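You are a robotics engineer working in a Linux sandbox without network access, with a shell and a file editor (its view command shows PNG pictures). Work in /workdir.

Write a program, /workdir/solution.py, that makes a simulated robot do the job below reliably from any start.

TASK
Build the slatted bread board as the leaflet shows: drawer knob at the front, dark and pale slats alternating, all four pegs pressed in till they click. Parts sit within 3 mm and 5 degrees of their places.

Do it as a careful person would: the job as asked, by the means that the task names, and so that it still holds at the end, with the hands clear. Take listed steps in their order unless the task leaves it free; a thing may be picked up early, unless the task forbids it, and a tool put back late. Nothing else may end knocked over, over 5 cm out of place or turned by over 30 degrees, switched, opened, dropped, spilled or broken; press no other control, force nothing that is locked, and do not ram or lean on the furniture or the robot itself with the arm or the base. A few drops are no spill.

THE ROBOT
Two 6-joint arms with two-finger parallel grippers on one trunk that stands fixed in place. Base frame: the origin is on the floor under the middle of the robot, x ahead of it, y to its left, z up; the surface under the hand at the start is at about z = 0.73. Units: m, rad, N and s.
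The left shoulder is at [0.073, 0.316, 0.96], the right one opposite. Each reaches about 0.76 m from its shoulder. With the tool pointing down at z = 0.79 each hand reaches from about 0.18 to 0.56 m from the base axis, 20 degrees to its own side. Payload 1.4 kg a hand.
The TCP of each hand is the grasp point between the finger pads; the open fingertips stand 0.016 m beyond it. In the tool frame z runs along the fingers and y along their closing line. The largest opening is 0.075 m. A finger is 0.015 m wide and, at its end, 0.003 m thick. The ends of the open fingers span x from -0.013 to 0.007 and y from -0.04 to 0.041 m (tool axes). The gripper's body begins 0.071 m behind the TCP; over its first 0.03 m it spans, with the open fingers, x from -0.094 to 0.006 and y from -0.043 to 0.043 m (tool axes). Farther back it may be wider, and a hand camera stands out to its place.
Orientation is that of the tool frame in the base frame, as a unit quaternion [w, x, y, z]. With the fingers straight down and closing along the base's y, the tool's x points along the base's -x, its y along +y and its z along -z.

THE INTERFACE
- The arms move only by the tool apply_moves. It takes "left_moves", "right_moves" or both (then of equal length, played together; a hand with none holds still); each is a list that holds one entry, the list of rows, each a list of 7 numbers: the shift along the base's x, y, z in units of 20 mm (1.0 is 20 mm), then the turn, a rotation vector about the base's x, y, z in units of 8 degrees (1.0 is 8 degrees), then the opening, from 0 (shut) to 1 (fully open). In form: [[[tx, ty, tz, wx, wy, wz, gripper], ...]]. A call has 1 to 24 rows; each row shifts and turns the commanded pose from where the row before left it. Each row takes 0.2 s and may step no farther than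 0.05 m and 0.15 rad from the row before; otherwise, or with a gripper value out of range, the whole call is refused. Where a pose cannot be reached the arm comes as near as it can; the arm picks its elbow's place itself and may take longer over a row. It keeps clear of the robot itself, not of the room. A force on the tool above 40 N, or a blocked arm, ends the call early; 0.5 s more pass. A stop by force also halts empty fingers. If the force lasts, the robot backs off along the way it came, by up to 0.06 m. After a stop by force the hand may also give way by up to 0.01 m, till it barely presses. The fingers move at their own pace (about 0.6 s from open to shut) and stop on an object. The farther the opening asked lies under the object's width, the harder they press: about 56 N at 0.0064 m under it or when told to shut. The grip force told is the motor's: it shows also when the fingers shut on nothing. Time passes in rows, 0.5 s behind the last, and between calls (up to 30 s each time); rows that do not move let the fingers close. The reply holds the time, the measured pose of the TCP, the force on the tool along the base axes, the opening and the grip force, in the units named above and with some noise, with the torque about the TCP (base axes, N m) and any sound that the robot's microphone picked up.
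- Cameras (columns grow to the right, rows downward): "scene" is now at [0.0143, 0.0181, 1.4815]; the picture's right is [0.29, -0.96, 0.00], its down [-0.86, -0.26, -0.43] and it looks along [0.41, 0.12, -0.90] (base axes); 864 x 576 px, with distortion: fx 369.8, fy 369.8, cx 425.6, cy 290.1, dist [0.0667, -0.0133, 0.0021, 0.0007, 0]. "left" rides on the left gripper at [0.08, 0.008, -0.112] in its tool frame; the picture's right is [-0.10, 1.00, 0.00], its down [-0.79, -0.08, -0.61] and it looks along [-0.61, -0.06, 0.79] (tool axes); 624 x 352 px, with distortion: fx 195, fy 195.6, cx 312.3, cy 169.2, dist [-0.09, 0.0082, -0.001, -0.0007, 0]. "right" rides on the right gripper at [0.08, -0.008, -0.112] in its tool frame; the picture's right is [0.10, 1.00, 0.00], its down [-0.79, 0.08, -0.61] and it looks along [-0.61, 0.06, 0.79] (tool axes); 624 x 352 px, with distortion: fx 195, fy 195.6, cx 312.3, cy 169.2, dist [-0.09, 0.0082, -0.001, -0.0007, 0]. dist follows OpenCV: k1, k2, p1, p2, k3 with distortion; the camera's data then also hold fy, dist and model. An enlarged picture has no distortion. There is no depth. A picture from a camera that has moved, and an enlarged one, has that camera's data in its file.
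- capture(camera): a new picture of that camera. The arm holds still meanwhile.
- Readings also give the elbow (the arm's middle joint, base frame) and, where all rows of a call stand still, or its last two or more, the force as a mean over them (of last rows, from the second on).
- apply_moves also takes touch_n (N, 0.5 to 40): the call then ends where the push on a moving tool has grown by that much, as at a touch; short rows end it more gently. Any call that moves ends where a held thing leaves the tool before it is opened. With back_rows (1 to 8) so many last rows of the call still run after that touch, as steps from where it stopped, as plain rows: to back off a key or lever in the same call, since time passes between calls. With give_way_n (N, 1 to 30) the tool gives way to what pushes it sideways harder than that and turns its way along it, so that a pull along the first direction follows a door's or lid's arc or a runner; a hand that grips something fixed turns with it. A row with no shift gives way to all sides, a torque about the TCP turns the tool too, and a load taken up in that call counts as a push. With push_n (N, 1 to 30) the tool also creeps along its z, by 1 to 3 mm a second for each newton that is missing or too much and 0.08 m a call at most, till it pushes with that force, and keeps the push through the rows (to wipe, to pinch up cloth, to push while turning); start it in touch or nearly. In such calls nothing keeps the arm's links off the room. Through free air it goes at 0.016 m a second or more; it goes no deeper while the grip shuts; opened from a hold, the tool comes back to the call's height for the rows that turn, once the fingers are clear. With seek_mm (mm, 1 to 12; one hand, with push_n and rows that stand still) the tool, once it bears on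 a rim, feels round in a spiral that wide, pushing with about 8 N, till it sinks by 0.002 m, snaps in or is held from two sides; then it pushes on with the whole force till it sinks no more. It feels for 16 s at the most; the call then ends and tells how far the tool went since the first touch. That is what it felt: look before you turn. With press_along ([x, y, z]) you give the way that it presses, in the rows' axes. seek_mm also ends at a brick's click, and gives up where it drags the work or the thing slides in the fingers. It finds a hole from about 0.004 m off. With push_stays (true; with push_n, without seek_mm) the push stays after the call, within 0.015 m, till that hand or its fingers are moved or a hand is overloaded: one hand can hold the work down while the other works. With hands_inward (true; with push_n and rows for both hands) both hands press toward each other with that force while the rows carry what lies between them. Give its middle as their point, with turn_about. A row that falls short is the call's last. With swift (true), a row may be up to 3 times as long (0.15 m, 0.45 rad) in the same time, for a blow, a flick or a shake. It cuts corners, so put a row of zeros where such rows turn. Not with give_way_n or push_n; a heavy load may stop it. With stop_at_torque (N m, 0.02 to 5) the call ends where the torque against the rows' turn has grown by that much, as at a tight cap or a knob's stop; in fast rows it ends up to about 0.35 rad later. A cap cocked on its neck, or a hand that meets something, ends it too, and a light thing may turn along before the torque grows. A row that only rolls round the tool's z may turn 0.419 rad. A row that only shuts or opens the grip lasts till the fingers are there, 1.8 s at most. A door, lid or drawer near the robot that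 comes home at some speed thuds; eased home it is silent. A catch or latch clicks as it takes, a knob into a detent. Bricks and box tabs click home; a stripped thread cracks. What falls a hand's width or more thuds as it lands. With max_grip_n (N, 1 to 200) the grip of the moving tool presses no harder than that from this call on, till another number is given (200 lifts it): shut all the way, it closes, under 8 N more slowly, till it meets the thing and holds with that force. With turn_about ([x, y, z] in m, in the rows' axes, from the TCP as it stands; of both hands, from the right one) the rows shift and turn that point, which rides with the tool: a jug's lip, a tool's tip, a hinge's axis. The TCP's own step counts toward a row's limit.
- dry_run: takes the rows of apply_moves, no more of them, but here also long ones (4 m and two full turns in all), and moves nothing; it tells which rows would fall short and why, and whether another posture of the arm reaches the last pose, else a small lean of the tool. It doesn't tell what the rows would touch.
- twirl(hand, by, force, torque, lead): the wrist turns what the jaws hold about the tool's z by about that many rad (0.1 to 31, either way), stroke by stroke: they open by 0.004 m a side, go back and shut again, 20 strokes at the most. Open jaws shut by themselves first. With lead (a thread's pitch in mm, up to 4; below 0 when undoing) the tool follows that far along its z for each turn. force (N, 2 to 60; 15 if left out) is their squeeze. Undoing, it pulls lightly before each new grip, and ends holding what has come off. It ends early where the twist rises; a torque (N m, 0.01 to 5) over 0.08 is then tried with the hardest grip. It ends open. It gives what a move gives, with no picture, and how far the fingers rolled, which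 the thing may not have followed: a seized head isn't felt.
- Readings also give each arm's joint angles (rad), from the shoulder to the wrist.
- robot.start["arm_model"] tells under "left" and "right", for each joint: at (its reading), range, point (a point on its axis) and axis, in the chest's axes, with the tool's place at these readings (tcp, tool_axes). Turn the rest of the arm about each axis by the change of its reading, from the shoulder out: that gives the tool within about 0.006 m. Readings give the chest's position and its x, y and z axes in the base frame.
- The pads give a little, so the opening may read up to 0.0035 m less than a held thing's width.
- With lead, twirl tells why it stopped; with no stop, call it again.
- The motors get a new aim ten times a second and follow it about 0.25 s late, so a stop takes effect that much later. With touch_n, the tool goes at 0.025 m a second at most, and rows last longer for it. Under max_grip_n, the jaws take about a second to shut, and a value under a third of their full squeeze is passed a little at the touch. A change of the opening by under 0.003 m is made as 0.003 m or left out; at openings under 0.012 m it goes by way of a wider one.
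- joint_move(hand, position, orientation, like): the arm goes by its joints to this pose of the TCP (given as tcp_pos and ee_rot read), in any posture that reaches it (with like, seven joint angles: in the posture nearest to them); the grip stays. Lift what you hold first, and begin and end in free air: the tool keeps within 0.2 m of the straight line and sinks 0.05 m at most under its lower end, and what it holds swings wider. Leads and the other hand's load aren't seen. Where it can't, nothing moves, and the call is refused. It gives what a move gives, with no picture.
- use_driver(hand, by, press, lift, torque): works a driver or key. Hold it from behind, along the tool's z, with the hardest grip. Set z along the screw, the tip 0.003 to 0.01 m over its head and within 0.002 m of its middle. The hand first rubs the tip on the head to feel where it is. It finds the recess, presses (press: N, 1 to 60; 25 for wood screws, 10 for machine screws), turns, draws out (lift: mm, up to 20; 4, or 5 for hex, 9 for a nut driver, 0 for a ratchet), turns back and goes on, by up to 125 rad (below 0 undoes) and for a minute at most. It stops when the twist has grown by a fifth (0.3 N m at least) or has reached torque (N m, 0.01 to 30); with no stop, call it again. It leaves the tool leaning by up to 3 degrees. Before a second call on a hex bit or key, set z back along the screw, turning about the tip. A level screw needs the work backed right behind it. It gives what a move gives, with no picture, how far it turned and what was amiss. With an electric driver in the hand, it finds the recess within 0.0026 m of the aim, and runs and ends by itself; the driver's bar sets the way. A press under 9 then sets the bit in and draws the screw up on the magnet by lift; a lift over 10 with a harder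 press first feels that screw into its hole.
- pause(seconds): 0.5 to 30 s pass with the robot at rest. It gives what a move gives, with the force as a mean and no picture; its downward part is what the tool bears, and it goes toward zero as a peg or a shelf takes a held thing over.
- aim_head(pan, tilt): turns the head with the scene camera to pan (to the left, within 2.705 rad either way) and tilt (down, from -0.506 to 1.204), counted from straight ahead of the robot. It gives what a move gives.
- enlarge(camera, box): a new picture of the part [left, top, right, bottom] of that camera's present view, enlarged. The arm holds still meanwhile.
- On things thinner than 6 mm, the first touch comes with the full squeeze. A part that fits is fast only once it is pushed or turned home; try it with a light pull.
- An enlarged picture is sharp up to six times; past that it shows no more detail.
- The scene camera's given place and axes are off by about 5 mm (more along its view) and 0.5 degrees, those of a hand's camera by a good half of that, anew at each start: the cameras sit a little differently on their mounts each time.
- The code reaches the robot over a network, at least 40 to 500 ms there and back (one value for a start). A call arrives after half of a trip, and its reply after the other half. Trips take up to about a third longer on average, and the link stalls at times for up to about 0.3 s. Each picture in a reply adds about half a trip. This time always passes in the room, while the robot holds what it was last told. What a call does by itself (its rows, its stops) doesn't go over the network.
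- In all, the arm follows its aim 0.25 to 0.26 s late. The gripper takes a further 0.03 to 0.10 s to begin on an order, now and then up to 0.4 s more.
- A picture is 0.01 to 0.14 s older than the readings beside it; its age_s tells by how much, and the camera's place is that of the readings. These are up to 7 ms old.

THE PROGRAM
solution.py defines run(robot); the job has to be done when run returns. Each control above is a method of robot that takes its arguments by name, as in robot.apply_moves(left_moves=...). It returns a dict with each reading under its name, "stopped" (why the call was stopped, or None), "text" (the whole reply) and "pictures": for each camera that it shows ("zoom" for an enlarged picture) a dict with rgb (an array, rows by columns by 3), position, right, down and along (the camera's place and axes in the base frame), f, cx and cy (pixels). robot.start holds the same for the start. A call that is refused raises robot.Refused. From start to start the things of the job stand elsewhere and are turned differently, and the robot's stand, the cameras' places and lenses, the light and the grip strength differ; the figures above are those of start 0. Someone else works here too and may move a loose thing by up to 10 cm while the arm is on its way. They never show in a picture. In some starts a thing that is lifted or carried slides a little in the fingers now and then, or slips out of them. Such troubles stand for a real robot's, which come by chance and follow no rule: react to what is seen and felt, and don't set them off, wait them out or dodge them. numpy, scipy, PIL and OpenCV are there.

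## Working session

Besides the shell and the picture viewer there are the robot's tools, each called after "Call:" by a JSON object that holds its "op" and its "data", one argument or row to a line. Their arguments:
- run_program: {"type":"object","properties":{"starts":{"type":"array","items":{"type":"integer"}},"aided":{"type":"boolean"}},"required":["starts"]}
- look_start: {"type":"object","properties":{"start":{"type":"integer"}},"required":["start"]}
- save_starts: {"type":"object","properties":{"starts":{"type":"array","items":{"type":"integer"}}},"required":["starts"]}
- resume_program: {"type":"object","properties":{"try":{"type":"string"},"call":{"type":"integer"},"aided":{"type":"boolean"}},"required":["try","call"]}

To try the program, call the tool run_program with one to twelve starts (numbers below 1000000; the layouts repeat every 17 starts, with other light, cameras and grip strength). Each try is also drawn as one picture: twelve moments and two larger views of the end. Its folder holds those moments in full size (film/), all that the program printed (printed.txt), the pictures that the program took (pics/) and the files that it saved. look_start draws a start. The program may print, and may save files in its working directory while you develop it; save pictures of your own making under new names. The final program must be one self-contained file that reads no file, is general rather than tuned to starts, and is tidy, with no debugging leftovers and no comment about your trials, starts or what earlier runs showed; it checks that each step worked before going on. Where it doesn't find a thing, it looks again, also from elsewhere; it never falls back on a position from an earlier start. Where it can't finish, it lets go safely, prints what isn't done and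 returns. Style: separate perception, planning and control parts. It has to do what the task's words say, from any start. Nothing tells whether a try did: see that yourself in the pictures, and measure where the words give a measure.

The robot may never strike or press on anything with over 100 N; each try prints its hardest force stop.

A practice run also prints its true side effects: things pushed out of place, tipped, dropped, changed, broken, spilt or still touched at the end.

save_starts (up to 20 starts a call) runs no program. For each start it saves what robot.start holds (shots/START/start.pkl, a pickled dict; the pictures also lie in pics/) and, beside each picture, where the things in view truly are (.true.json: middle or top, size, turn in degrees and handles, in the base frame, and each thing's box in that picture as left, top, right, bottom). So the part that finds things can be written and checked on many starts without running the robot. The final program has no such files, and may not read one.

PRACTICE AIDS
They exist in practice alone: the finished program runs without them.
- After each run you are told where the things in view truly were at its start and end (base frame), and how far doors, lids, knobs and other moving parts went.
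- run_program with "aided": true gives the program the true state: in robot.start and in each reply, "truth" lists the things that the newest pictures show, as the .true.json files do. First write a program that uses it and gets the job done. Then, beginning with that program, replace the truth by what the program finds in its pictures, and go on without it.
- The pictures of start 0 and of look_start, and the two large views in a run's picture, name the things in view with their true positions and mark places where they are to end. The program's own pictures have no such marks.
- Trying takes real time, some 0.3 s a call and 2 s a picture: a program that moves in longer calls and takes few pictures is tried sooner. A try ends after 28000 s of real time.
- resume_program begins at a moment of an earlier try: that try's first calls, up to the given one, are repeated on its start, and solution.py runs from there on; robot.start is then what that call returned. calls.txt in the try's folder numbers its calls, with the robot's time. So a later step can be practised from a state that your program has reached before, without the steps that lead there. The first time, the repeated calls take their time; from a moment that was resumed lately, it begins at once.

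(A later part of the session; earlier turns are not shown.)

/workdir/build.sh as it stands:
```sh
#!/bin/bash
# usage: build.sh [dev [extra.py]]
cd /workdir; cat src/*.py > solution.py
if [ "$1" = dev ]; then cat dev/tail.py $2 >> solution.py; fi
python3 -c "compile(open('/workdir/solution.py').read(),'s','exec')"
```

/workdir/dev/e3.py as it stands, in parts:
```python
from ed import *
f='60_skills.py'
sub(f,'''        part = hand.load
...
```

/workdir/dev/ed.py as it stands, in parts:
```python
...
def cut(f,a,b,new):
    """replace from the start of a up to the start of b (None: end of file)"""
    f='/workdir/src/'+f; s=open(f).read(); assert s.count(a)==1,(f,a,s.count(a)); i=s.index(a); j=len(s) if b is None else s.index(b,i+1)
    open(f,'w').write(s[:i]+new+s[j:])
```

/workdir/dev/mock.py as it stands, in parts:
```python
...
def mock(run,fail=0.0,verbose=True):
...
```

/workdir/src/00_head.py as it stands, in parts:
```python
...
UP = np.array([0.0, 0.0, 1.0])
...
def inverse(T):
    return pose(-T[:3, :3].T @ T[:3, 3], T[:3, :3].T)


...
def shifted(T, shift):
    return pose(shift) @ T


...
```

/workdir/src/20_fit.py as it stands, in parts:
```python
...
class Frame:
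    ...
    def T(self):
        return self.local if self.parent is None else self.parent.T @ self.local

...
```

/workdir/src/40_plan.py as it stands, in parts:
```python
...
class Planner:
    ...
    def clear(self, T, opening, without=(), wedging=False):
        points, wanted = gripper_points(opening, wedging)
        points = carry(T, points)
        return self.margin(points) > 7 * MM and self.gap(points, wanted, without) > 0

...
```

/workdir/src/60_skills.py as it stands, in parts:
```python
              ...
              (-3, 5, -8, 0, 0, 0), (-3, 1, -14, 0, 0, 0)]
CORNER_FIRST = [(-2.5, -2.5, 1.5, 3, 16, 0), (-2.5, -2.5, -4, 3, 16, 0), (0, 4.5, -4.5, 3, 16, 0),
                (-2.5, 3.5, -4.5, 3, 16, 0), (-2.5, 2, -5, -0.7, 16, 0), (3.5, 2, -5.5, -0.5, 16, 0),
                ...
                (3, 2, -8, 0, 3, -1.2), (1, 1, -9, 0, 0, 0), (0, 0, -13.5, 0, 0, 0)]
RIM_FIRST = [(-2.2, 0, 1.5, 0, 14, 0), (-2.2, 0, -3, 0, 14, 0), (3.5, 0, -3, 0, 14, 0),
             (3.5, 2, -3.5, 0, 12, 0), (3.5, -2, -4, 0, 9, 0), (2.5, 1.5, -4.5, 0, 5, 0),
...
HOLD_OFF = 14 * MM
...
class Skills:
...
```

```bash
cd /workdir; cat src/40_plan.py src/27_table.py
```

```text
# ---------------------------------------------------------------------------
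# Planning: grasps, resting places and routes
# ---------------------------------------------------------------------------

# site: a frame on the part at the fingertips' level, with y along what is gripped;
# shifts: where along it to grip, toward the hand's camera (best first, then the range);
# spares: by how much the fingers open beyond the width, if there is room
Grip = namedtuple("Grip", "width site shifts spares rolls")
SLAT_GRIP = Grip(12, pose((0, 0, 2 * MM)), (25, -20, 50), (14, 7), (0, 8, 15, 22))
GRIPS = {
    "rail": Grip(24, pose((0, 0, 7 * MM)), (35, -15, 70), (20, 9), (0, 8)),
    "back": Grip(16, pose((0, 0, 12.5 * MM)), (5, -25, 45), (18, 9), (0, 8, 15, 22)),
    "drawer": Grip(8.8, flat_pose(0, -111.25 * MM, 7 * MM, np.pi / 2), (30, -55, 55), (16, 8), (0, 8)),
    "dark": SLAT_GRIP,
    "pale": SLAT_GRIP,
    "keeper": Grip(24, pose((0, 0, 3 * MM)), (35, -15, 70), (14, 7), (0, 8, 14, 20)),
    "peg": Grip(16, pose((0, 0, 56 * MM)), None, (12, 7), (0,)),
}
ONTO = pose(R=np.array([[0.0, 1, 0], [1, 0, 0], [0, 0, -1]]))
TIP = 16 * MM
FINGERTIP = np.array([5, 0, 15.5]) * MM
HOVER = 45 * MM
LETTING_GO = 6 * MM

# Tool poses in a part's frame, what each costs in sight and hold, and the width that it grips
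Grasps = namedtuple("Grasps", "poses costs widths")
# rest is where the part is to be put down for a new grasp, or None
Move = namedtuple("Move", "cost hand part grasp width roll rest")
# A flat strip that is taken with a roll stays cocked between the pads
REGRASP_COST, COCKING_COST, WEDGING_COST = 5.0, 10.0, 12.0


def bar_grasps(grip):
    best, first, last = grip.shifts
    for pitch, shift, spin in itertools.product(range(-30, 36, 5), range(first, last + 1, 10), (0, np.pi)):
        tips = pose((0, shift * MM, 6 * MM * abs(np.sin(pitch * DEG))))
        yield (grip.site @ turn(z=spin) @ tips @ ONTO @ turn(y=-pitch * DEG) @ pose((0, 0, -TIP)),
               abs(pitch) / 15 + (max(abs(pitch) - 15, 0) / 12) ** 2 + ((shift - best) / 25) ** 2,
               grip.width * MM)


def head_grasps(grip):
    """With the pitch at zero the peg points along the fingers; above zero the camera sees its tip."""
    for pitch, spin in itertools.product(range(-10, 61, 5), range(0, 360, 20)):
        depth = (2.7 if 25 <= pitch < 65 else 4.5) * MM
        yield (grip.site @ turn(z=spin * DEG) @ ONTO @ turn(y=-pitch * DEG) @ pose((0, 0, depth - TIP)),
               abs(pitch - 15) / 20 + max(pitch - 25, 0) / 10 + max(pitch - 50, 0) / 4, grip.width * MM)


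def lying_grasps():
    """Ways to lift a lying peg out of a tight spot: by its head, by its shaft or between its ends."""
    holds = []
    for (z, width, cost), pitch, lean, flip in itertools.product(
            ((56, 16, 0), (60, 16, 0.7), (16, 8, 1), (7, 8, 1.3)), range(55, 130, 10), (0, 10, -10, 20, -20), (1, -1)):
        holds.append((pose((0, 0, z * MM)) @ turn(z=lean * DEG) @ ONTO @ turn(y=pitch * DEG) @ turn(z=(1 - flip) * np.pi / 2),
                      cost + abs(pitch - 85) / 25 + abs(lean) / 8, width * MM))
    for lean, flip in itertools.product(range(-30, 31, 6), (1, -1)):
        holds.append((pose((0, 0, PEG_LENGTH / 2 * MM)) @ turn(z=lean * DEG) @ ONTO @ turn(y=np.pi / 2)
                      @ turn(z=flip * np.pi / 2), 2.5 + abs(lean) / 12, PEG_LENGTH * MM))
    for T, cost, width in holds:
        lying = lying_peg(0, 0, 0, 0) @ T
        T = T @ pose((-np.clip(-12 * lying[2, 0], -3, 3) * MM, 0, 0))
        corners = [(x * MM, y * (width / 2 + 6 * MM), 0) for x in (-5.3, 6.5) for y in (-1, 1)]
        height = carry(lying_peg(0, 0, 0, 0) @ T, corners)[:, 2].min()
        depth = min((height - 0.7 * MM) / -lying[2, 2], 5 * MM)
        if depth > 0.8 * MM:
            yield T @ pose((0, 0, depth - TIP)), cost + max(3 - depth / MM, 0), width


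def tabulated(grasps):
    return Grasps(*map(np.array, zip(*grasps)))


GRASPS = {kind: tabulated((head_grasps if kind == "peg" else bar_grasps)(grip)) for kind, grip in GRIPS.items()}
LYING_GRASPS = tabulated(lying_grasps())
TOWING_GRASPS = tabulated(bar_grasps(GRIPS["rail"]._replace(shifts=(-25, -45, 85))))
SKINS = {kind: SHAPES[kind].skin(7 * MM) for kind in GRIPS}
FINGER_SKIN = np.vstack([(lambda p: p[p[:, 2] > -15 * MM])(FINGERS[1].skin(3 * MM)),
                         (lambda p: p[p[:, 2] <= -15 * MM])(FINGERS[1].skin(9 * MM))])
BODY_SKIN = np.vstack([PALM.skin(16 * MM), CAMERA_ARM.skin(12 * MM)])


def gripper_points(opening, wedging=False):
    """Points on the gripper, and the room that each wants around it.

    Wedging fingers need room for their tips alone: farther up they may nudge a loose thing aside.
    """
    finger = FINGER_SKIN + (0, opening / 2, 0)
    points = np.vstack([finger, finger * (1, -1, 1), BODY_SKIN])
    up = TIP - points[:, 2]
    wanted = np.clip(0.9 * MM + 0.06 * up, 0, 7 * MM)
    return points, np.where(wedging & (up < 35 * MM), 0.5 * MM - 0.25 * up, wanted)


def off_the_trunk(points):
    """How far points are from the robot's own column and shoulders."""
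    x, y, z = points.T
    return np.minimum(np.hypot(x, y) - 0.17, np.max([x - 0.135, np.abs(y) - 0.44, z - 0.97], 0)).min()


def off_the_mats(rests):
    """Parts show less well against the bare table."""
    return 1.5 * (rests[:, 2, 3] < TABLE_Z + 6 * MM)


class Planner:
    """Chooses how to take parts and where to put them, clear of all that is on the table."""

    def __init__(self, hands, table):
        self.hands, self.table = hands, table

    def margin(self, points):
        """How far points in the room are within the fence and off the robot's trunk."""
        (right, left, ahead), low, high = self.table.fence, points.min(0), points.max(0)
        return min(low[1] - right, left - high[1], ahead - high[0], off_the_trunk(points))

    def into_bounds(self, points, margin):
        """The level shift that gives points such a margin."""
        (right, left, ahead), low, high = self.table.fence, points.min(0), points.max(0)
        return (1.2 * max(margin - off_the_trunk(points), 0) - max(margin + high[0] - ahead, 0),
                max(margin + right - low[1], 0) - max(margin + high[1] - left, 0))

    def gap(self, points, wanted, without=()):
        """By how much points in the room miss the table and all on it, beyond the room they want."""
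        wanted = np.broadcast_to(wanted, len(points))
        gap = (points[:, 2] - TABLE_Z - wanted).min()
        near = points[:, 2] - wanted < TABLE_Z + 0.11
        points, wanted = points[near], wanted[near]
        for body in self.table.obstacles() if len(points) else ():
            if body in without:
                continue
            local, (a, b) = carry(inverse(body.T), points), body.shape.bounds
            if body.kind in ROUND:
                local = np.c_[np.hypot(local[:, 0], local[:, 1]), 0 * local[:, 1], local[:, 2]]
            some = np.maximum(a - local, local - b).max(1) - wanted < gap
            if some.any():
                blocks, local = body.shape.blocks, local[some, None]
                outside = np.maximum(blocks[:, 0] - local, local - blocks[:, 1]).max(2).min(1)
                gap = min(gap, (outside - wanted[some]).min())
        return gap

    def clear(self, T, opening, without=(), wedging=False):
        points, wanted = gripper_points(opening, wedging)
        points = carry(T, points)
        return self.margin(points) > 7 * MM and self.gap(points, wanted, without) > 0

    @staticmethod
    def strain(hand, T):
        """The cost of working at tool poses: higher where a step went wrong, infinite out of reach."""
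        room = hand.model.room(T)
        above = hand.model.room(pose(UP * 0.6 * HOVER) @ T)
        cost = (np.maximum(0.22 - room, 0) / 0.1) ** 2 + (np.maximum(0.11 - room, 0) / 0.035) ** 2
        for bad in hand.mishaps:
            cost = cost + 2.0 * ((np.linalg.norm(T[..., :2, 3] - bad[:2, 3], axis=-1) < 15 * MM)
                                 & (np.linalg.norm(T[..., :3, :3] - bad[:3, :3], axis=(-1, -2)) < 0.2))
        return np.where((room > 0.025) & (above > 0), cost, np.inf)

    @staticmethod
    def rolled(part, grasp, roll):
        """The tool's pose for a grasp, leant about the part's length; the part then follows."""
        site = GRIPS[part.kind].site @ pose((0, 0, 4 * MM))
        return part.T @ site @ turn(y=roll * DEG) @ inverse(site) @ grasp

    def picks(self, hand, part, grasps):
        """For each grasp of a part where it lies: the cost, and the roll that it needs."""
        rolls = np.array([sign * r for r in GRIPS[part.kind].rolls for sign in (1, -1)][1:])
        cost = np.array([self.strain(hand, self.rolled(part, grasps.poses, r)) + abs(r) / 3.5 for r in rolls])
        if part.kind == "peg" and grasps is not LYING_GRASPS:
            cost[:, np.abs((part.T @ grasps.poses)[:, 2, 1]) > 0.12] = np.inf
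        return cost.min(0) + grasps.costs, rolls[cost.argmin(0)]

    def opening_for(self, part, T, width):
        """The widest opening with which the fingers fit round a part, or None."""
        openings = (width + spare * MM for spare in GRIPS[part.kind].spares)
        return next((opening for opening in openings if self.clear(T, opening)), None)

    def tightness(self, part, grasp, roll, width):
        """What it costs to get the fingers round a part where it lies."""
        T = self.rolled(part, grasp, roll)
        if self.opening_for(part, T, width) is not None:
            return 0.0
        return WEDGING_COST if self.clear(T, width + LETTING_GO, wedging=True) else np.inf

    def can_leave(self, part, goal, grasp, width):
        """Whether the fingers fit, and can open, with a part at a goal."""
        before = part.local
        part.put(goal)
        fits = self.clear(goal @ grasp, width + LETTING_GO)
        part.local = before
        return fits

    def direct(self, part, goals, grasps=None):
        """The cheapest way of taking a part to one of the goals in one grasp."""
        grasps, best = grasps or GRASPS[part.kind], None
        for hand in self.hands:
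            (pick, rolls), tried = self.picks(hand, part, grasps), set()
            if part.kind == "keeper":
                pick = pick + COCKING_COST * (np.abs(rolls) > 10)
            total = pick + self.strain(hand, goals[:, None] @ grasps.poses)
            for _ in range(800):
                g, n = np.unravel_index(total.argmin(), total.shape)
                grasp, width = grasps.poses[n], grasps.widths[n]
                if total[g, n] >= (best.cost if best else np.inf):
                    break
                if n not in tried:
                    tried.add(n)
                    total[:, n] += self.tightness(part, grasp, rolls[n], width)
                elif not self.can_leave(part, goals[g], grasp, width):
                    total[g, n] = np.inf
                else:
                    best = Move(total[g, n], hand, part, grasp, width, rolls[n], None)
        return best

    def rests(self, part):
        """Poses in which a part can be put down on something level and free."""
        low, high = self.table.area
        xs, ys = np.arange(low[0], high[0], 20 * MM), np.arange(low[1], high[1], 20 * MM)
        a, b = part.shape.bounds
        overhang = 0 if part.kind == "peg" else 5
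        if part.kind == "peg":
            lying, a, b = lying_peg(0, 0, 0, 0), (-8 * MM, -31 * MM), (8 * MM, 31 * MM)
        else:
            lying = pose((-(a[0] + b[0]) / 2, -(a[1] + b[1]) / 2, 0))
            a, b = -(b - a) / 2, (b - a) / 2
        levels, blocked = self.table.floor_plan(part)
        outline = np.array([(x, y) for x in np.linspace(a[0] - 8 * MM, b[0] + 8 * MM, 5)
                            for y in np.linspace(a[1] - 8 * MM, b[1] + 8 * MM, 25)])
        middles, poses = np.array(list(itertools.product(xs, ys))), []
        for yaw in np.arange(0, 360, 15) * DEG:
            cells = self.table.cells(middles[:, None] + outline @ rotation(UP * yaw)[:2, :2].T)
            under, middle = levels[cells], levels[self.table.cells(middles)]
            level = np.abs(under - middle[:, None]) < MM
            bearing = level.reshape(len(middles), 5, 25)[:, :, overhang:25 - overhang].all((1, 2))
            good = bearing & (level | (under < middle[:, None])).all(1) & ~blocked[cells].any(1)
            poses += [flat_pose(*xy, z, yaw) @ lying for xy, z in zip(middles[good], middle[good])]
        return np.array(poses).reshape(-1, 4, 4)

    def finishing(self, hand, part, goals, grasps):
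        """For each grasp: the cost of leaving a part at the best of the goals."""
        costs = self.strain(hand, goals[:, None] @ grasps.poses)
        return np.array([next((costs[g, n] for g in np.argsort(costs[:, n])[:24] if np.isfinite(costs[g, n])
                               and self.can_leave(part, goals[g], grasp, width)), np.inf)
                         for n, (grasp, width) in enumerate(zip(grasps.poses, grasps.widths))]) + grasps.costs

    def by_way_of(self, part, goals):
        """The first of two moves that take a part to a goal with a new grasp in between."""
        first = second = GRASPS[part.kind]
        rests = self.rests(part)
        if not len(rests) or (part.kind == "peg" and part.T[2, 2] > 0.5):
            return None
        if part.kind == "peg":
            level = (np.abs((rests[0] @ second.poses)[:, 2, 1]) < 0.12) & ((rests[0] @ second.poses)[:, 2, 2] < -0.79)
            first, second = LYING_GRASPS, Grasps(*(column[level] for column in second))
        rests = rests[np.random.default_rng(0).permutation(len(rests))[:1500]]
        way = np.linalg.norm(rests[:, :2, 3] - goals[0, :2, 3], axis=1) / 0.3 + off_the_mats(rests)
        picks = [self.picks(hand, part, first) for hand in self.hands]
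        there = np.array([self.strain(hand, rests[:, None] @ first.poses) + pick
                          for hand, (pick, _) in zip(self.hands, picks)])
        on = np.array([self.strain(hand, rests[:, None] @ second.poses) + self.finishing(hand, part, goals, second)
                       for hand in self.hands])
        tried = set()
        for _ in range(1500):
            total = there.min((0, 2)) + on.min((0, 2)) + way
            k = total.argmin()
            if not np.isfinite(total[k]):
                break
            i, n = np.unravel_index(there[:, k].argmin(), there[:, k].shape)
            j, m = np.unravel_index(on[:, k].argmin(), on[:, k].shape)
            grasp, width, roll = first.poses[n], first.widths[n], picks[i][1][n]
            if (i, n) not in tried:
                tried.add((i, n))
                there[i, :, n] += self.tightness(part, grasp, roll, width)
            elif not self.can_leave(part, rests[k], grasp, width):
                there[:, k, n] = np.inf
            elif not self.can_leave(part, rests[k], second.poses[m], second.widths[m] + 6 * MM):
                on[:, k, m] = np.inf
            else:
                return Move(total[k] + REGRASP_COST, self.hands[i], part, grasp, width, roll, rests[k])
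        return None

    def move_for(self, parts, goals):
        """The next move that brings one of the parts toward one of the goals, or None."""
        moves = [m for m in (self.direct(part, goals) for part in parts) if m]
        for part in parts:
            if min([m.cost for m in moves if m.rest is None] + [np.inf]) > REGRASP_COST + 3 and all(
                    m.rest is None for m in moves):
                moves += [m for m in [self.by_way_of(part, goals)] if m]
        return min(moves, key=lambda move: move.cost, default=None)

    def goal_for(self, hand, goals, drop=4 * MM):
        """The number of the nearest goal that suits the way in which the load is held, or None.

        The fingers have to fit with the load no higher over the goal than it may drop.
        """
        part, opening = hand.load, hand.load_width + LETTING_GO
        tools = goals @ inverse(part.local)
        way = np.linalg.norm(goals[:, :3, 3] - part.T[:3, 3], axis=1) / 0.3
        twist = np.linalg.norm(goals[:, :3, :3] - part.T[:3, :3], axis=(1, 2)) / 10
        costs = np.where(tools[:, 2, 2] < -0.4, self.strain(hand, tools), np.inf)
        costs += way + twist + off_the_mats(goals)
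        return next((k for k in np.argsort(costs)[:800] if np.isfinite(costs[k])
                     and self.clear(shifted(tools[k], UP * drop), opening, [part])), None)

    def rest_for(self, hand):
        """A free place for the load as it is held; a peg that can't be laid down goes into an empty holder."""
        choices = [self.rests(hand.load)]
        if hand.load.kind == "peg":
            pegs = [peg.T[:3, 3] for peg in self.table.loose("peg")]
            empty = [holder for holder in self.table.of_kind("holder")
                     if all(np.linalg.norm(peg - holder.T[:3, 3]) > 5 * MM for peg in pegs)]
            choices.append(np.array([holder.T @ turn(z=spin * DEG) for holder in empty for spin in range(0, 360, 20)]))
        for drop, rests in itertools.product((4 * MM, 12 * MM), filter(len, choices)):
            k = self.goal_for(hand, rests, drop)
            if k is not None:
                return rests[k]
        raise Setback("there is no place for the %s" % hand.load.kind)

    def press_for(self, peg):
        """The hand and the tool's pose for shut fingertips on a peg's head.

        The soft wrist gives way least if its joints stand straight over the fingertips.
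        """
        head, options = carry(peg.T, (0, 0, PEG_LENGTH * MM)), []
        for hand, lean, yaw in itertools.product(self.hands, range(0, 31, 3), range(0, 360, 20)):
            kinematics = hand.model.kinematics
            sideways = unit(np.cross(head - kinematics.foot, UP))
            in_line = pose(R=aligning(unit(FINGERTIP - kinematics.wrist), UP))
            T = (pose(head) @ turn(*sideways * lean * DEG) @ turn(z=yaw * DEG)
                 @ ONTO @ in_line @ pose(-FINGERTIP))
            lever = np.abs(kinematics.jacobian(T, FINGERTIP)[2, 3:]).sum()
            options.append((self.strain(hand, T) + lever / (8 * MM) + 1.5 * hand.parked, hand, T))
        for cost, hand, T in sorted(options, key=lambda option: option[0]):
            if np.isfinite(cost) and self.clear(T, 0.0, [peg]):
                return hand, T
        raise Setback("no hand can press the peg")

    def route(self, hand, goal):
        """Legs of tool poses from where the hand is to a goal: up, across as low as is safe, down."""
        start, (points, _) = hand.frame.T, gripper_points(hand.opening)
        if hand.load:
            points = np.vstack([points[::3], carry(hand.load.local, SKINS[hand.load.kind])])
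        swing = yaw_of(goal @ inverse(start))
        ends = [carry(T, points) for T in (start, goal)]
        margin, options = min(14 * MM, *map(self.margin, ends)), []
        least_room = min(0.01, *hand.model.room(np.array([start, goal])) - 0.005)
        for height in min(end[:, 2].min() for end in ends) + np.arange(0, 0.16, 0.015):
            for winding in sorted(swing + np.array([0, 2, -2]) * np.pi, key=abs)[:2]:
                across = [self.eased(hand, T, points, height, margin)
                          for T in self.sweep(hand, start, goal, winding)]
                room = hand.model.room(np.array(across)).min() - least_room
                if room < -0.04:
                    continue
                gap = min(min(self.gap(passing, 14 * MM, [hand.load]), self.margin(passing) - margin + 3 * MM)
                          for passing in (carry(T, points) for T in across))
                legs = [[start, across[0]], across, [across[-1], goal]]
                if gap > 0 and room > 0:
                    return legs
                if gap > -10 * MM:
                    options.append((min(gap, 0) + 0.25 * min(room, 0), legs))
        if not options:
            raise Setback("no clear way for the %s hand" % hand.side)
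        return max(options, key=lambda option: option[0])[1]

    @staticmethod
    def sweep(hand, start, goal, winding):
        """Poses with the wrist on a straight line and the tool turning about the vertical."""
        wrist = hand.model.kinematics.wrist
        a, b = carry(start, wrist), carry(goal, wrist)
        rest = rotvec(inverse(turn(z=winding) @ start) @ goal)
        count = int(np.linalg.norm(b - a) / 0.02 + (abs(winding) + np.linalg.norm(rest)) / 0.12) + 2
        return [pose(a + t * (b - a), turn(z=t * winding) @ start @ turn(*t * rest)) @ pose(-wrist)
                for t in np.linspace(0, 1, count)]

    def eased(self, hand, T, points, height, margin):
        """A pose raised over a height and kept within bounds; a folded arm is let out, another leant outward."""
        kinematics, options = hand.model.kinematics, []
        outward = unit((T[:3, 3] - kinematics.foot) * (1, 1, 0))
        folded = kinematics.joints(T)[2] > 2.2
        for step in range(16):
            eased = (shifted(T, outward * step * 4 * MM) if folded else
                     pose(T[:3, 3], turn(*np.cross(outward, UP) * step * 2 * DEG) @ T))
            eased[2, 3] += max(height - carry(eased, points)[:, 2].min(), 0)
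            eased[:2, 3] += self.into_bounds(carry(eased, points), margin)
            options.append((hand.model.room(eased), eased))
            if options[-1][0] > 0.04:
                break
        return max(options, key=lambda option: option[0])[1]


class Table:
    """What is known to be on the table."""

    CELL = 4 * MM

    def __init__(self):
        self.bodies, self.racks, self.lost, self.base = [], [], [], None
        self.area = np.array([0.12, -0.75]), np.array([0.8, 0.8])
        self.fence = -0.45, 1.0, 0.7  # to the right, to the left and ahead

    def of_kind(self, *kinds):
        return [b for b in self.bodies if b.kind in kinds]

    def loose(self, *kinds):
        return [b for b in self.of_kind(*kinds) if b.parent is None]

    def nearest(self, kind, point):
        return min(self.of_kind(kind), key=lambda b: np.linalg.norm(b.centre - point))

    def board(self):
        return [b for b in self.bodies if self.base in b.chain()]

    def obstacles(self):
        return self.bodies + self.racks

    def bound(self):
        """Keeps the work over the mats and the kit: a wall or the leaflet may stand beyond them."""
        mats = np.vstack([mat.corners for mat in self.of_kind("mat")])[:, :2]
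        things = np.vstack([body.corners for body in self.bodies])[:, :2]
        self.area = mats.min(0) - (0.08, 0.1), mats.max(0) + (0.08, 0.1)
        low = np.minimum(mats.min(0) - 0.09, things.min(0) - 0.04)
        high = np.maximum(mats.max(0) + (0.1, 0.15), things.max(0) + 0.04)
        self.fence = min(low[1], -0.42), max(high[1], 0.6), high[0]

    def add_racks(self):
        """Slats and keeper strips lie across two bars each."""
        for kinds in (("dark", "pale"), ("keeper",)):
            parts = [b for b in self.of_kind(*kinds) if on_rack(b)]
            if not parts:
                continue
            heading = np.median([(yaw_of(b.T) + np.pi / 2) % np.pi - np.pi / 2 for b in parts])
            across, along = (np.array([b.T[:2, 3] for b in parts]) @ rotation(UP * heading)[:2, :2]).T
            shape = Shape()
            for y in np.median(along) / MM + np.array([-60, 60]):
                shape.box((across.min() / MM - 24, across.max() / MM + 24), (y - 5, y + 5), (-8, 0), "pale")
            self.racks.append(Body("rack", flat_pose(0, 0, RACK_Z, heading), shape=shape))

    def cells(self, xy):
        low, high = self.area
        return tuple(np.moveaxis(np.rint((np.clip(xy, low, high) - low) / self.CELL).astype(int), -1, 0))

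    def floor_plan(self, part):
        """The height of what a part could be put on, and where something else is in the way."""
        size = np.array(self.cells(self.area[1])) + 1
        levels, blocked = np.full(size, TABLE_Z, np.float32), np.ones(size, np.uint8)

        def draw(picture, points, value):
            outline = np.array(self.cells(points[:, :2]), np.int32).T[:, ::-1].copy()
            cv2.fillConvexPoly(picture, cv2.convexHull(outline), float(value))

        mats = np.vstack([mat.corners for mat in self.of_kind("mat")])
        for shift in (-0.02, 0.0):
            draw(blocked, mats + (shift, 0, 0), 0)
        for body in self.obstacles():
            for k, piece in enumerate(body.shape.pieces if body is not part else ()):
                points = carry(body.T, piece)
                if body.kind in ("mat", "base") and k == 0:
                    draw(levels, points, points[:, 2].max())
                elif np.ptp(piece[:, 2]) > 1.2 * MM:
                    draw(blocked, points, 1)
        return levels, blocked > 0
```

```bash
cd /workdir/dev; cat ed.py; cat tail.py; cat t85.py; cat mock.py
```

```text
def sub(f,a,b):
    f='/workdir/src/'+f; s=open(f).read(); assert s.count(a)==1,(f,a,s.count(a)); open(f,'w').write(s.replace(a,b))
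def cut(f,a,b,new):
    """replace from the start of a up to the start of b (None: end of file)"""
    f='/workdir/src/'+f; s=open(f).read(); assert s.count(a)==1,(f,a,s.count(a)); i=s.index(a); j=len(s) if b is None else s.index(b,i+1)
    open(f,'w').write(s[:i]+new+s[j:])


# ======================= development only =======================
import pickle, time, traceback
np.set_printoptions(precision=1, suppress=True, linewidth=200)
LIMIT = 5400; _T0 = time.time(); _LOG = []; _NOTES = open("notes.txt", "w"); _CLOCK = [0.0]


def note(*words):
    text = " ".join("%.2f" % w if isinstance(w, float) else str(np.array(w).ravel()) if isinstance(w, (np.ndarray, list, tuple)) else str(w) for w in words)
    _NOTES.write("%d %.0f %s\n" % (len(_LOG), _CLOCK[0], text)); _NOTES.flush()


class Recorder:
    def __init__(self, robot):
        self.robot, self.start, self.Refused = robot, robot.start, robot.Refused

    def __getattr__(self, name):
        def call(**kw):
            if time.time() - _T0 > LIMIT: raise RuntimeError('dev time limit')
            reply = getattr(self.robot, name)(**kw)
            _LOG.append((name, kw, reply)); _CLOCK[0] = reply.get("time_s", _CLOCK[0])
            if reply.get("stopped"): note("STOP", reply["stopped"][:90])
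            if reply.get("heard"): note("SOUND", reply["heard"])
            if "out of reach" in reply["text"]: note("REACH")
            return reply
        return call


def run(robot):
    rec = Recorder(robot); t0 = time.time(); job = None
    try:
        job = Job(rec)
        DEV(job)
    except Exception:
        note(traceback.format_exc()); print(traceback.format_exc()[-200:])
    finally:
        pickle.dump((robot.start, _LOG), open("log.pkl", "wb"))
        print("done", len(job.done), "clicked", len(job.clicked), "real %.0f" % (time.time() - t0))


def DEV(job):
    if not job.work(): job.give_up()

PATIENCE = 4
from mock import *
import lib
old=Planner.route
def route(self,hand,goal):
    try: return old(self,hand,goal)
    except Setback:
        k=hand.model.kinematics; start=hand.frame.T
        print('FAIL',[f.name for f in traceback.extract_stack()[-5:-1]],hand.load and hand.load.kind,start[:3,3],k.joints(start),goal[:3,3],k.joints(goal),hand.model.room(np.array([start,goal])))
        points,_=gripper_points(hand.opening)
        if hand.load: points=np.vstack([points[::3],carry(hand.load.local,SKINS[hand.load.kind])])
        ends=[carry(T,points) for T in (start,goal)]; margin=min(14*MM,*map(self.margin,ends)); swing=yaw_of(goal@inverse(start))
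        for height in min(e[:,2].min() for e in ends)+np.arange(0,0.16,0.03):
            for w in sorted(swing+np.array([0,2,-2])*np.pi,key=abs)[:2]:
                ac=np.array([self.eased(hand,T,points,height,margin) for T in self.sweep(hand,start,goal,w)]); r=hand.model.room(ac)
                print('  %.3f %.1f room %.3f'%(height,w,r.min()),k.joints(ac[r.argmin()]),'gap %.0f margin %.0f'%(1e3*min(self.gap(carry(T,points),14*MM,[hand.load]) for T in ac),1e3*min(self.margin(carry(T,points))-margin for T in ac)))
        raise
Planner.route=route
for r in sys.argv[2:]: mock(r,float(sys.argv[1]),False)
# Kinematic dry run of the job's logic: perfect arms, no pictures.
from t16 import *
import lib,random
class Fake:
    Refused=KeyError
    def __init__(s,job,fail): s.job=job; s.t=0; s.calls=0; s.worst=[]; s.fail=fail
    def apply_moves(s,**kw):
        s.calls+=1
        for h in s.job.hands:
            rows=kw.get(h.side+'_moves')
            if not rows: continue
            T=h.reading.copy(); room=9; gap=9
            for r in rows[0]:
                assert np.linalg.norm(r[:3])*0.02<=0.05 and np.linalg.norm(r[3:6])*8*DEG<=0.15 and 0<=r[6]<=1,r
                T=pose(T[:3,3]+np.array(r[:3])*0.02,rotation(np.array(r[3:6])*8*DEG)@T[:3,:3]); s.t+=0.2
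                room=min(room,float(h.model.room(h.model.true(T))))
                if h.opening>0 or h.load: gap=min(gap,s.job.planner.gap(carry(h.model.true(T),gripper_points(h.load_width if h.load else h.opening)[0]),0,[h.load]))
            s.t+=0.8
            if room<-0.015 or gap<-1*MM: print('    ! room %.3f gap %.1f'%(room,gap/MM),[f.name for f in traceback.extract_stack()[-8:-1]])
            w=h.opening if h.opening>0 else s.job.width
            v=rotvec(T); a=np.linalg.norm(v)
            return {h.side+'_tcp_pos':T[:3,3],h.side+'_ee_rot':np.r_[np.cos(a/2),unit(v)*np.sin(a/2)],h.side+'_width':w,h.side+'_elbow':[0.1,0,1.2],'stopped':None,'text':'','heard':'snap',h.side+'_wrist_force':[0,0,0]}
import traceback
def mock(run,fail=0.0,verbose=True):
    job=load_map(run); rb=Fake(job,fail); job.width=0; job.robot=rb
    for h in job.hands:
        h.robot=rb; h.calibrated=True; h.command=h.reading
    e=job.eyes
    def look(*a,**k): rb.t+=0.7
    e.look=look; e.find_part=lambda *a:True; e.mind_neighbours=e.survey=e.search=lambda *a:None; e.find_load=lambda *a:True; e.second_view=lambda h:[]; job.table.bound()
    e.find_depth=lambda *a:0.9; e.view_table=lambda **k:True; e.stray_of=e.support_for=lambda p:0.9
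    g=job.skills.grip
    def grip(m): job.width=m.width; g(m)
    job.skills.grip=grip
    ib=job.skills.is_below
    job.skills.is_below=lambda *a: ib(*a) and random.random()>=fail
    lib.note=lambda *w: print(' ',round(rb.t),*[round(x,1) if isinstance(x,float) else x for x in w]) if w[0] in ('SETBACK','SLIDE') or (verbose and w[0] in ('MOVE','DRAG')) else None
    t=time.time(); ok=job.work(); print(run,ok,'sim',round(rb.t),'calls',rb.calls,'cpu',round(time.time()-t))
    if not ok: job.give_up()
if __name__=='__main__':
    for r in sys.argv[2:]: mock(r,float(sys.argv[1]),len(sys.argv)==3)
```

```bash
cd /workdir/dev; cat t92.py; cat t91.py; cat ../src/30_arm.py
```

```text
from snaplib import *
run=sys.argv[1]; S,L=pickle.load(open(f'/workdir/runs/{run}/log.pkl','rb'))
notes=open(f'/workdir/runs/{run}/notes.txt').read().split('\n')
for s in snaps(run,'is_below'):
    hand=s.args[0]; part=hand.load
    if part.kind not in('dark','pale'): continue
    ka=max(int(l.split()[0]) for l in notes if ' aimed ' in l and int(l.split()[0])<=s.k)
    base=s.table.base.T; cmd=hand.command; out=[]; seat=(inverse(base)@s.args[1])[:3,3]*1e3
    end=np.sign(carry(inverse(base),hand.camera.T[:3,3])[0]-carry(inverse(base),hand.frame.T[:3,3])[0])
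    for k in range(s.k,ka-1,-1):
        n,kw,r=L[k-1]
        f=lambda T:carry(inverse(base)@hand.model.true(T)@part.local,(0,0,0.006))*1e3
        t=min([t for t in r.get('truth',[]) if 'slat' in t['name']],key=lambda t:np.linalg.norm(t['centre']-part.centre),default=None); B=true_base(run,k)
        tr=(np.array(t['centre'])-np.r_[B['centre'][:2],0.73])@base[:3,:3]*1e3
        out.append((f(cmd),tr,t['tilt']))
        if n=='apply_moves':
          for row in kw[hand.side+'_moves'][0][::-1]:
            cmd=pose(cmd[:3,3]-np.array(row[:3])*ROW_SHIFT,rotation(-np.array(row[3:6])*ROW_TURN)@cmd[:3,:3])
    side=np.sign(out[1][0][1]-seat[1]); m=np.array([end,side,1]); e=(out[-1][1]-out[-1][0])*m; fin=(out[0][1]-seat-(0,0,6))*m
    gate=[l for l in notes if l.startswith('%d '%(s.k+1)) and ' gate ' in l]
    print(run[-2:],s.k,hand.side[0],'y%3d end%+d side%+d'%(seat[1],end,side),'err %5.1f %5.1f %5.1f t%d'%(*e,out[-1][2]),'fin %5.1f %5.1f %5.1f t%d'%(*fin,out[0][2]),'BAD' if fin[2]>2 else '')
from snaplib import *
run=sys.argv[1]; S,L=pickle.load(open(f'/workdir/runs/{run}/log.pkl','rb'))
for s in snaps(run,'is_below'):
    hand=s.args[0]; part=hand.load
    if part.kind not in('dark','pale'): continue
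    base=s.table.base.T; cmd=hand.command; out=[]
    for k in range(s.k,s.k-3,-1):
        n,kw,r=L[k-1]
        if n!='apply_moves': break
        rd=pose(r[hand.side+'_tcp_pos'],from_quaternion(r[hand.side+'_ee_rot']))
        f=lambda T:carry(inverse(base)@hand.model.true(T)@part.local,(0,0,0.006))*1e3
        t=min([t for t in r.get('truth',[]) if 'slat' in t['name']],key=lambda t:np.linalg.norm(t['centre']-part.centre),default=None); B=true_base(run,k)
        tr=(np.array(t['centre'])-np.r_[B['centre'][:2],0.73])@base[:3,:3]*1e3
        out.append('cmd %s read %s true %s t%d F%s'%(f(cmd).round(1),(f(rd)-f(cmd)).round(1),(tr-f(cmd)).round(1),t['tilt'],(np.array(r[hand.side+'_wrist_force'])@base[:3,:3]).round()))
        for row in kw[hand.side+'_moves'][0][::-1]:
            cmd=pose(cmd[:3,3]-np.array(row[:3])*ROW_SHIFT,rotation(-np.array(row[3:6])*ROW_TURN)@cmd[:3,:3])
    print(s.k,hand.side,hand.model.kinematics.joints(hand.reading).round(2)); print('    '+'\n    '.join(out[::-1]))
# ---------------------------------------------------------------------------
# The arms: kinematics, and what the readings miss
# ---------------------------------------------------------------------------

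class Kinematics:
    """An arm of swing, three pitch joints, side tilt and roll, in its own joint angles."""

    JOINTS = (0, 1, 3, 4, 5, 6)
    INWARD_SWING = 1.145  # rad; beyond it the arm would meet the trunk
    STIFFNESS = np.array([300.0, 450, 300, 12, 12, 10])  # N m/rad

    def __init__(self, model, chest):
        points = carry(chest, model["point"])[list(self.JOINTS)]
        axes = (np.array(model["axis"]) @ chest[:3, :3].T)[list(self.JOINTS)]
        tool = chest @ pose(model["tcp"], np.array(model["tool_axes"]).T)
        wrist = points[5] + axes[5] * ((points[4] - points[5]) @ axes[5])
        self.foot = np.r_[points[0, :2], points[1, 2]]
        self.links = np.linalg.norm(np.diff([self.foot, *points[1:4], wrist], axis=0), axis=1)
        self.wrist = carry(inverse(tool), wrist)
        q = self.joints(tool)
        own_axes = [UP] + [rotation(UP * q[0])[:, 1]] * 3
        own_axes += [rotation(UP * q[0]) @ rotation((0, q[1:4].sum(), 0))[:, 0], tool[:3, 2]]
        sign = np.sign((axes * own_axes).sum(1))
        travel = (np.array(model["range"]) - np.array(model["at"])[:, None])[list(self.JOINTS)]
        self.low, self.high = np.sort(q[:, None] + sign[:, None] * travel, axis=1).T
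        if self.foot[1] > 0:
            self.low[0] = max(self.low[0], -self.INWARD_SWING)
        else:
            self.high[0] = min(self.high[0], self.INWARD_SWING)

    def forward(self, q):
        T = pose(self.foot) @ turn(z=q[0]) @ pose((self.links[0], 0, 0))
        for angle, length in zip(q[1:4], self.links[1:]):
            T = T @ turn(y=angle) @ pose((0, 0, length))
        return T @ turn(x=q[4]) @ turn(z=q[5]) @ pose(-self.wrist)

    def joints(self, T):
        """Joint angles for any number of tool poses; out of reach, the elbow's is negative."""
        R = T[..., :3, :3]
        x, y, z = np.moveaxis(R @ self.wrist + T[..., :3, 3] - self.foot, -1, 0)
        swing = np.arctan2(y, x)
        c, s = np.cos(swing)[..., None], np.sin(swing)[..., None]
        out, side = c * R[..., 0, :] + s * R[..., 1, :], c * R[..., 1, :] - s * R[..., 0, :]
        pitch = np.arctan2(out[..., 2], R[..., 2, 2]) % (2 * np.pi)
        shoulder, upper, fore, hand = self.links
        r, z = np.hypot(x, y) - shoulder - hand * np.sin(pitch), z - hand * np.cos(pitch)
        cosine = (r * r + z * z - upper ** 2 - fore ** 2) / (2 * upper * fore)
        elbow = np.arccos(np.clip(cosine, -1, 1))
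        lean = np.arctan2(r, z) - np.arctan2(fore * np.sin(elbow), upper + fore * np.cos(elbow))
        return np.stack([swing, lean, elbow - np.maximum(cosine - 1, 0), pitch - lean - elbow,
                         -np.arcsin(np.clip(side[..., 2], -1, 1)),
                         np.arctan2(side[..., 0], side[..., 1])], -1)

    def jacobian(self, T, point):
        """How a point of the tool shifts and the tool turns, in the room's axes, for a radian of each joint."""
        q = self.joints(T)
        here, moved = self.forward(q), [self.forward(q + 1e-3 * e) for e in np.eye(6)]
        return np.array([np.r_[carry(M, point) - carry(here, point), rotvec(M @ inverse(here))]
                         for M in moved]).T / 1e-3

    def wrench(self, T, aim, point):
        """The force and torque at a point of the tool, if it is held back at pose T on its way to an aim."""
        return np.linalg.solve(self.jacobian(T, point).T, self.STIFFNESS * (self.joints(aim) - self.joints(T)))

    def aim_for(self, T, wrench, point):
        """The aim with which the tool, held back at pose T, exerts a force and torque at a point of it."""
        q = self.joints(T)
        give = wrench @ self.jacobian(T, point) / self.STIFFNESS
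        return self.forward(q + give) @ inverse(self.forward(q)) @ T


class Calibration:
    """A Kalman filter for the joints' offsets and the arm's place in the room.

    It turns the pose that the motors read into the true one and back.
    """

    PIVOT = pose((0.38, 0.0, 0.8))
    DRIFT = np.r_[np.full(6, 0.06 * DEG), spread(0.9, 0.12)]

    def __init__(self, kinematics):
        self.kinematics, self.state = kinematics, np.zeros(12)
        self.covariance = np.diag(np.r_[np.array([1, 1.2, 1, 3, 1.3, 3]) * DEG, spread(14, 0.6)] ** 2)
        usual = pose(kinematics.foot * (1, 0.5, 0) + (0.3, 0, 0.82)) @ turn(y=np.pi)
        self.update(usual, usual, np.diag(spread(6, 100) ** 2))

    def stand(self, state):
        return self.PIVOT @ nudge(state[6:]) @ inverse(self.PIVOT)

    def true(self, reading, state=None):
        state = self.state if state is None else state
        q = self.kinematics.joints(reading)
        rest = inverse(self.kinematics.forward(q)) @ reading
        return self.stand(state) @ self.kinematics.forward(q + state[:6]) @ rest

    def reading(self, true):
        T = inverse(self.stand(self.state)) @ true
        q = self.kinematics.joints(T)
        return self.kinematics.forward(q - self.state[:6]) @ inverse(self.kinematics.forward(q)) @ T

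    def room(self, true):
        """How far, in rad, true poses are from a joint stop, or a stretched or folded arm."""
        kinematics = self.kinematics
        q = kinematics.joints(inverse(self.stand(self.state)) @ true) - self.state[:6]
        to_stops = np.minimum(q - kinematics.low, kinematics.high - q).min(-1)
        to_stretched, to_folded = 0.3 * (q[..., 2] - 0.42), 2.74 - q[..., 2] - 0.25 * np.maximum(q[..., 3], 0)
        return np.minimum(to_stops, np.minimum(to_stretched, to_folded))

    def slope(self, reading):
        T = self.true(reading)
        return np.array([offset(T, self.true(reading, self.state + 1e-3 * e)) / 1e-3
                         for e in np.eye(12)]).T

    def doubt(self, reading):
        H = self.slope(reading)
        return np.sqrt(np.diag(H @ self.covariance @ H.T))

    def loosen(self, amount):
        self.covariance = self.covariance + np.diag(self.DRIFT ** 2) * amount

    def drift(self, before, after):
        """The model holds less well the farther the arm has gone."""
        way = offset(before, after)
        self.loosen(min(np.linalg.norm(way[:3]) / 0.2 + np.linalg.norm(way[3:]) / 1.0 + 0.05, 2.0))

    def update(self, reading, seen, covariance):
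        H = self.slope(reading)
        gain = self.covariance @ H.T @ np.linalg.inv(H @ self.covariance @ H.T + covariance)
        self.state = self.state + gain @ offset(self.true(reading), seen)
        self.covariance = self.covariance - gain @ H @ self.covariance
```

```bash
cd /workdir/dev; cat > _e.py <<'E'
from ed import *
cut('60_skills.py','CORNER_FIRST = [','RIM_FIRST = [','''CORNER_FIRST = [(-4.5, -3, 1.5, 3, 28, 0), (-4.5, -3, -4, 3, 28, 0), (-2, 4.5, -4.5, 3, 28, 0),
                (-4, 3, -4, -0.3, 28, 0), (3.5, 2.5, -4.3, -0.3, 28, 0), (3.5, 2.5, -4.5, 0, 19, 0),
                (3.5, 2.5, -5.2, 0, 14, 1.2), (3.5, 2.5, -6.2, 0, 11, -1.2), (3, 2, -7.5, 0, 7, 1.2),
                (3, 2, -8, 0, 3, -1.2), (1, 1, -9, 0, 0, 0), (0, 0, -13.5, 0, 0, 0)]
''')
E
python3 _e.py; cd ..; ./build.sh; cd dev; cat lib.py | head -20; cat t16.py | head -30
cat > t94.py <<'E'
from mock import *
import lib
old=Skills.way_in
def way_in(self,hand,leg,attempt):
    part=hand.load
    if part.kind in('dark','pale') and attempt==0:
        goal=leg.host.T@leg.seat; grasp=inverse(part.local); out=[]
        for a in (0,1):
            way=old(self,hand,leg,a)
            room=hand.model.room(goal@np.array([shifted(way[0],UP*HOLD_OFF),*way])@grasp).min()
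            out.append('%+.1f %.2f %s'%((goal@way[0]@grasp)[0,2],room,'' if self.planner.clear(goal@way[len(way)//3]@grasp,hand.load_width,[part]) else 'HIT'))
        print('   ',hand.side[0],int(leg.seat[1,3]*1e3),'|',out[0],'|',out[1] if out[1]!=out[0] else '',end=';')
    return old(self,hand,leg,attempt)
Skills.way_in=way_in
for r in sys.argv[2:]: mock(r,float(sys.argv[1]),False)
E
sed -i 's/e.find_depth=lambda \*a:0.9;/e.refit=lambda *a:None; e.find_depth=lambda *a:0.9;/' mock.py
time python3 t94.py 0 012_start34 012_start47
```

```text
import glob,os,pickle,json,time,sys
os.environ.setdefault('OMP_NUM_THREADS','1'); os.environ.setdefault('OPENBLAS_NUM_THREADS','1')
for _f in sorted(glob.glob('/workdir/src/*.py')): exec(compile(open(_f).read(),_f,'exec'))
np.set_printoptions(precision=2,suppress=True,linewidth=170)
def draw(fit,k=0,sc=2):
    e=fit.edges[k]; im=cv2.resize(e.view.rgb[:,:,::-1],None,fx=sc,fy=sc,interpolation=cv2.INTER_CUBIC)
    d,w=e.peaks(); mv=e.linearise([])[0]
    ok=((np.abs(d-mv[:,None])<2.2*e.noise[:,None])&(w>0.3)).any(1)
    for uv,o in zip(e.uv+mv[:,None]*e.normal,ok):
        cv2.circle(im,tuple(np.round(((uv+0.5)*sc-0.5)*8).astype(int)),10,(0,255,0) if o else (255,0,255),-1,cv2.LINE_AA,3)
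    return im
def grid(ims,nc):
    h=max(i.shape[0] for i in ims); w=max(i.shape[1] for i in ims)
    ims=[np.pad(i,((0,h-i.shape[0]),(0,w-i.shape[1]),(0,0))) for i in ims]
    while len(ims)%nc: ims.append(np.zeros_like(ims[0]))
    return np.vstack([np.hstack(ims[i:i+nc]) for i in range(0,len(ims),nc)])
KIND={'bread board base':'base','notched rail':'rail','back rail':'back','crumb drawer':'drawer','dark slat':'dark','pale slat':'pale','keeper strip':'keeper','locking peg':'peg'}
def truth_bodies(truth):
    out=[]
    for t in truth:
from lib import *
class R: pass
def load_map(run):
    L=pickle.load(open(f'/workdir/runs/{run}/log.pkl','rb')); r=R()
    if run.startswith('005'): r.start=L[0][1]; tiles=[x['pictures']['zoom'] for t,x in L if t=='tile']
    else: r.start=L[0]; tiles=[x['pictures']['zoom'] for n,k,x in L[1] if n=='enlarge' and k['camera']=='scene'][1:5]
    job=Job(r); tb=job.table
    cam,views,B,f=survey_tiles(tiles,False)
    tb.bodies=B; tb.base=tb.of_kind('base')[0]; tb.bound(); tb.add_racks()
    return job
def desc(m):
    G=m.grasp; return f'{m.hand.side} cost {m.cost:.1f} roll {m.roll} tilt {angle_between(-(m.part.T@G)[:3,2],UP)/DEG:.0f} pitch {angle_between(-G[:3,2],UP)/DEG:.0f}'
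if __name__=='__main__':
  for s in sys.argv[1:]:
    job=load_map(s); P=job.planner; tb=job.table
    print(s,tb.base.centre,[round(b.T[2,2]) for b in tb.of_kind('peg')])
    for n,step in enumerate(STEPS):
        if n==1:
            mats=tb.of_kind('mat'); front=min(m.corners[:,0].min() for m in mats); mid=np.mean([m.T[:2,3] for m in mats],0)
            goal=flat_pose(max(0.39,front+0.085),mid[1],TABLE_Z,-np.pi/2)
            tb.base.put(goal)
        for spot in step:
            if n<6:
                b=tb.loose(spot.kind)
                if b: b[0].parent=tb.base; b[0].local=spot.seats[0].copy()
                continue
            for _ in range(3):
                t=time.time(); goals=tb.base.T@spot.seats
                m=P.move_for(sorted(tb.loose(spot.kind),key=lambda b:b.centre[0]),goals)
                if m is None: print('  ',spot.name,'NONE'); break
    l 78 | +0.5 0.20  | ;    l 26 | +0.5 0.15  | ;    l -26 | -0.5 0.17  | +0.5 0.08 ;    l -78 | +0.5 0.23  | -0.5 0.30 ;    l 52 | +0.5 0.18  | ;    l 0 | +0.5 0.12  | -0.5 0.08 ;    l -52 | +0.5 0.27  | -0.5 0.27 ;012_start34 True sim 734 calls 312 cpu 21
    l 78 | +0.5 0.15  | ;    l 26 | +0.5 0.18  | ;    l -26 | +0.5 0.13  | ;    l -78 | -0.5 0.05  | ;    l 52 | +0.5 0.17  | ;    l 0 | +0.5 0.18  | ;    l -52 | +0.5 0.07  | ;012_start47 True sim 789 calls 329 cpu 24
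real	1m0.344s
user	0m59.540s
sys	0m0.851s
```

```bash
cd /workdir/dev; (python3 t94.py 0 012_start35 012_start36 012_start37 012_start38 012_start39 012_start41 012_start43 > ../tmp/m1.txt 2>&1 &  python3 t94.py 0 012_start44 012_start45 012_start50 010_start6 010_start8 010_start14 010_start15 011_start29 > ../tmp/m2.txt 2>&1; wait); cat ../tmp/m1.txt ../tmp/m2.txt | sed 's/    / /g; s/  / /g'
```

```text
 l 78 | +0.5 0.16 | ; l 26 | +0.5 0.25 | ; l -26 | +0.5 0.31 | -0.5 0.06 ; l -78 | -0.5 0.21 | ; l 52 | +0.5 0.21 | ; l 0 | +0.5 0.29 | ; l -52 | -0.5 0.16 | +0.5 0.25 ;012_start35 True sim 753 calls 310 cpu 21
 l 78 | +0.5 0.16 | ; l 26 | +0.5 0.20 | ; l -26 | +0.5 0.20 | ; l -78 | -0.5 0.15 | ; l 52 | +0.5 0.18 | ; l 0 | +0.5 0.23 | ; l -52 | +0.5 0.13 | -0.5 0.08 ;012_start36 True sim 760 calls 315 cpu 25
 l 78 | +0.5 0.16 | ; l 26 | +0.5 0.20 | ; l -26 | +0.5 0.19 | ; l -78 | -0.5 0.15 | ; l 52 | +0.5 0.18 | ; l 0 | +0.5 0.23 | ; l -52 | -0.5 0.07 | ;012_start37 True sim 720 calls 303 cpu 23
 l 78 | +0.5 0.23 | ; l 26 | +0.5 0.19 | ; l -26 | -0.5 0.17 | +0.5 0.12 ; l -78 | -0.5 0.24 | +0.5 0.32 ; l 52 | +0.5 0.21 | ; l 0 | +0.4 0.39 | -0.5 0.14 ; l -52 | -0.5 0.21 | +0.5 0.39 ;012_start38 True sim 689 calls 294 cpu 20
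 l 78 | +0.5 0.18 | ; l 26 | +0.5 0.18 | ; l -26 | +0.5 0.17 | ; l -78 | -0.5 0.13 | ; l 52 | +0.5 0.17 | ; l 0 | +0.5 0.22 | ; l -52 | +0.5 0.11 | -0.5 0.06 ;012_start39 True sim 733 calls 306 cpu 22
 l 78 | +0.5 0.22 | ; l 26 | +0.5 0.30 | ; l -26 | +0.5 0.37 | -0.5 0.15 ; l -78 | -0.5 0.27 | +0.5 0.28 ; l 52 | +0.5 0.26 | ; l 0 | +0.5 0.34 | -0.5 0.06 ; l -52 | -0.5 0.19 | +0.5 0.32 ;012_start41 True sim 805 calls 333 cpu 28
 l 78 | +0.5 0.16 | ; l 26 | +0.5 0.25 | ; l -26 | +0.5 0.29 | -0.5 0.08 ; l -78 | -0.5 0.22 | ; l 52 | +0.5 0.21 | ; l 0 | +0.5 0.29 | ; l -52 | -0.5 0.17 | +0.5 0.22 ;012_start43 True sim 749 calls 310 cpu 24
 l 78 | +0.5 0.16 | ; l 26 | +0.5 0.20 | ; l -26 | +0.5 0.19 | ; l -78 | -0.5 0.15 | ; l 52 | +0.5 0.18 | ; l 0 | +0.5 0.23 | ; l -52 | -0.5 0.08 | ;012_start44 True sim 785 calls 326 cpu 25
 l 78 | +0.4 0.12 | ; l 26 | +0.5 0.16 | ; l -26 | +0.5 0.14 | ; l -78 | +0.5 0.02 HIT | ; l 52 | +0.5 0.14 | ; l 0 | +0.5 0.17 | ; l -52 | +0.5 0.09 | ;012_start45 True sim 762 calls 316 cpu 22
 l 78 | +0.5 0.21 | ; l 26 | +0.5 0.29 | ; l -26 | +0.5 0.36 | -0.5 0.15 ; l -78 | +0.5 0.27 | -0.5 0.27 ; l 52 | +0.5 0.25 | ; l 0 | +0.5 0.33 | ; l -52 | -0.5 0.18 | +0.5 0.29 ;012_start50 True sim 832 calls 341 cpu 31
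 l 78 | +0.4 0.16 | ; l 26 | +0.5 0.17 | ; l -26 | +0.5 0.19 | ; l -78 | -0.5 0.12 | ; l 52 | +0.5 0.15 | ; l 0 | +0.5 0.22 | ; l -52 | +0.5 0.13 | ;010_start6 True sim 736 calls 305 cpu 22
 l 78 | +0.5 0.16 | ; l 26 | +0.5 0.25 | ; l -26 | +0.5 0.30 | -0.5 0.06 ; l -78 | -0.5 0.21 | ; l 52 | +0.5 0.21 | ; l 0 | +0.5 0.29 | ; l -52 | -0.5 0.16 | +0.5 0.23 ;010_start8 True sim 723 calls 298 cpu 22
 l 78 | +0.5 0.15 | ; l 26 | +0.5 0.24 | ; l -26 | +0.5 0.32 | ; l -78 | -0.5 0.21 | ; l 52 | +0.5 0.21 | ; l 0 | +0.5 0.29 | ; l -52 | -0.5 0.15 | +0.5 0.26 ;010_start14 True sim 755 calls 311 cpu 24
 l 78 | +0.5 0.17 | ; l 26 | +0.5 0.21 | ; l -26 | +0.5 0.21 | ; l -78 | -0.5 0.16 | ; l 52 | +0.5 0.16 | ; l 0 | +0.5 0.24 | ; l -52 | +0.5 0.15 | -0.5 0.10 ;010_start15 True sim 759 calls 316 cpu 25
 l 78 | +0.5 0.16 | ; l 26 | +0.5 0.25 | ; l -26 | +0.5 0.29 | -0.5 0.08 ; l -78 | -0.5 0.22 | ; l 52 | +0.5 0.22 | ; l 0 | +0.5 0.29 | ; l -52 | -0.5 0.17 | +0.5 0.23 ;011_start29 True sim 783 calls 321 cpu 26
```

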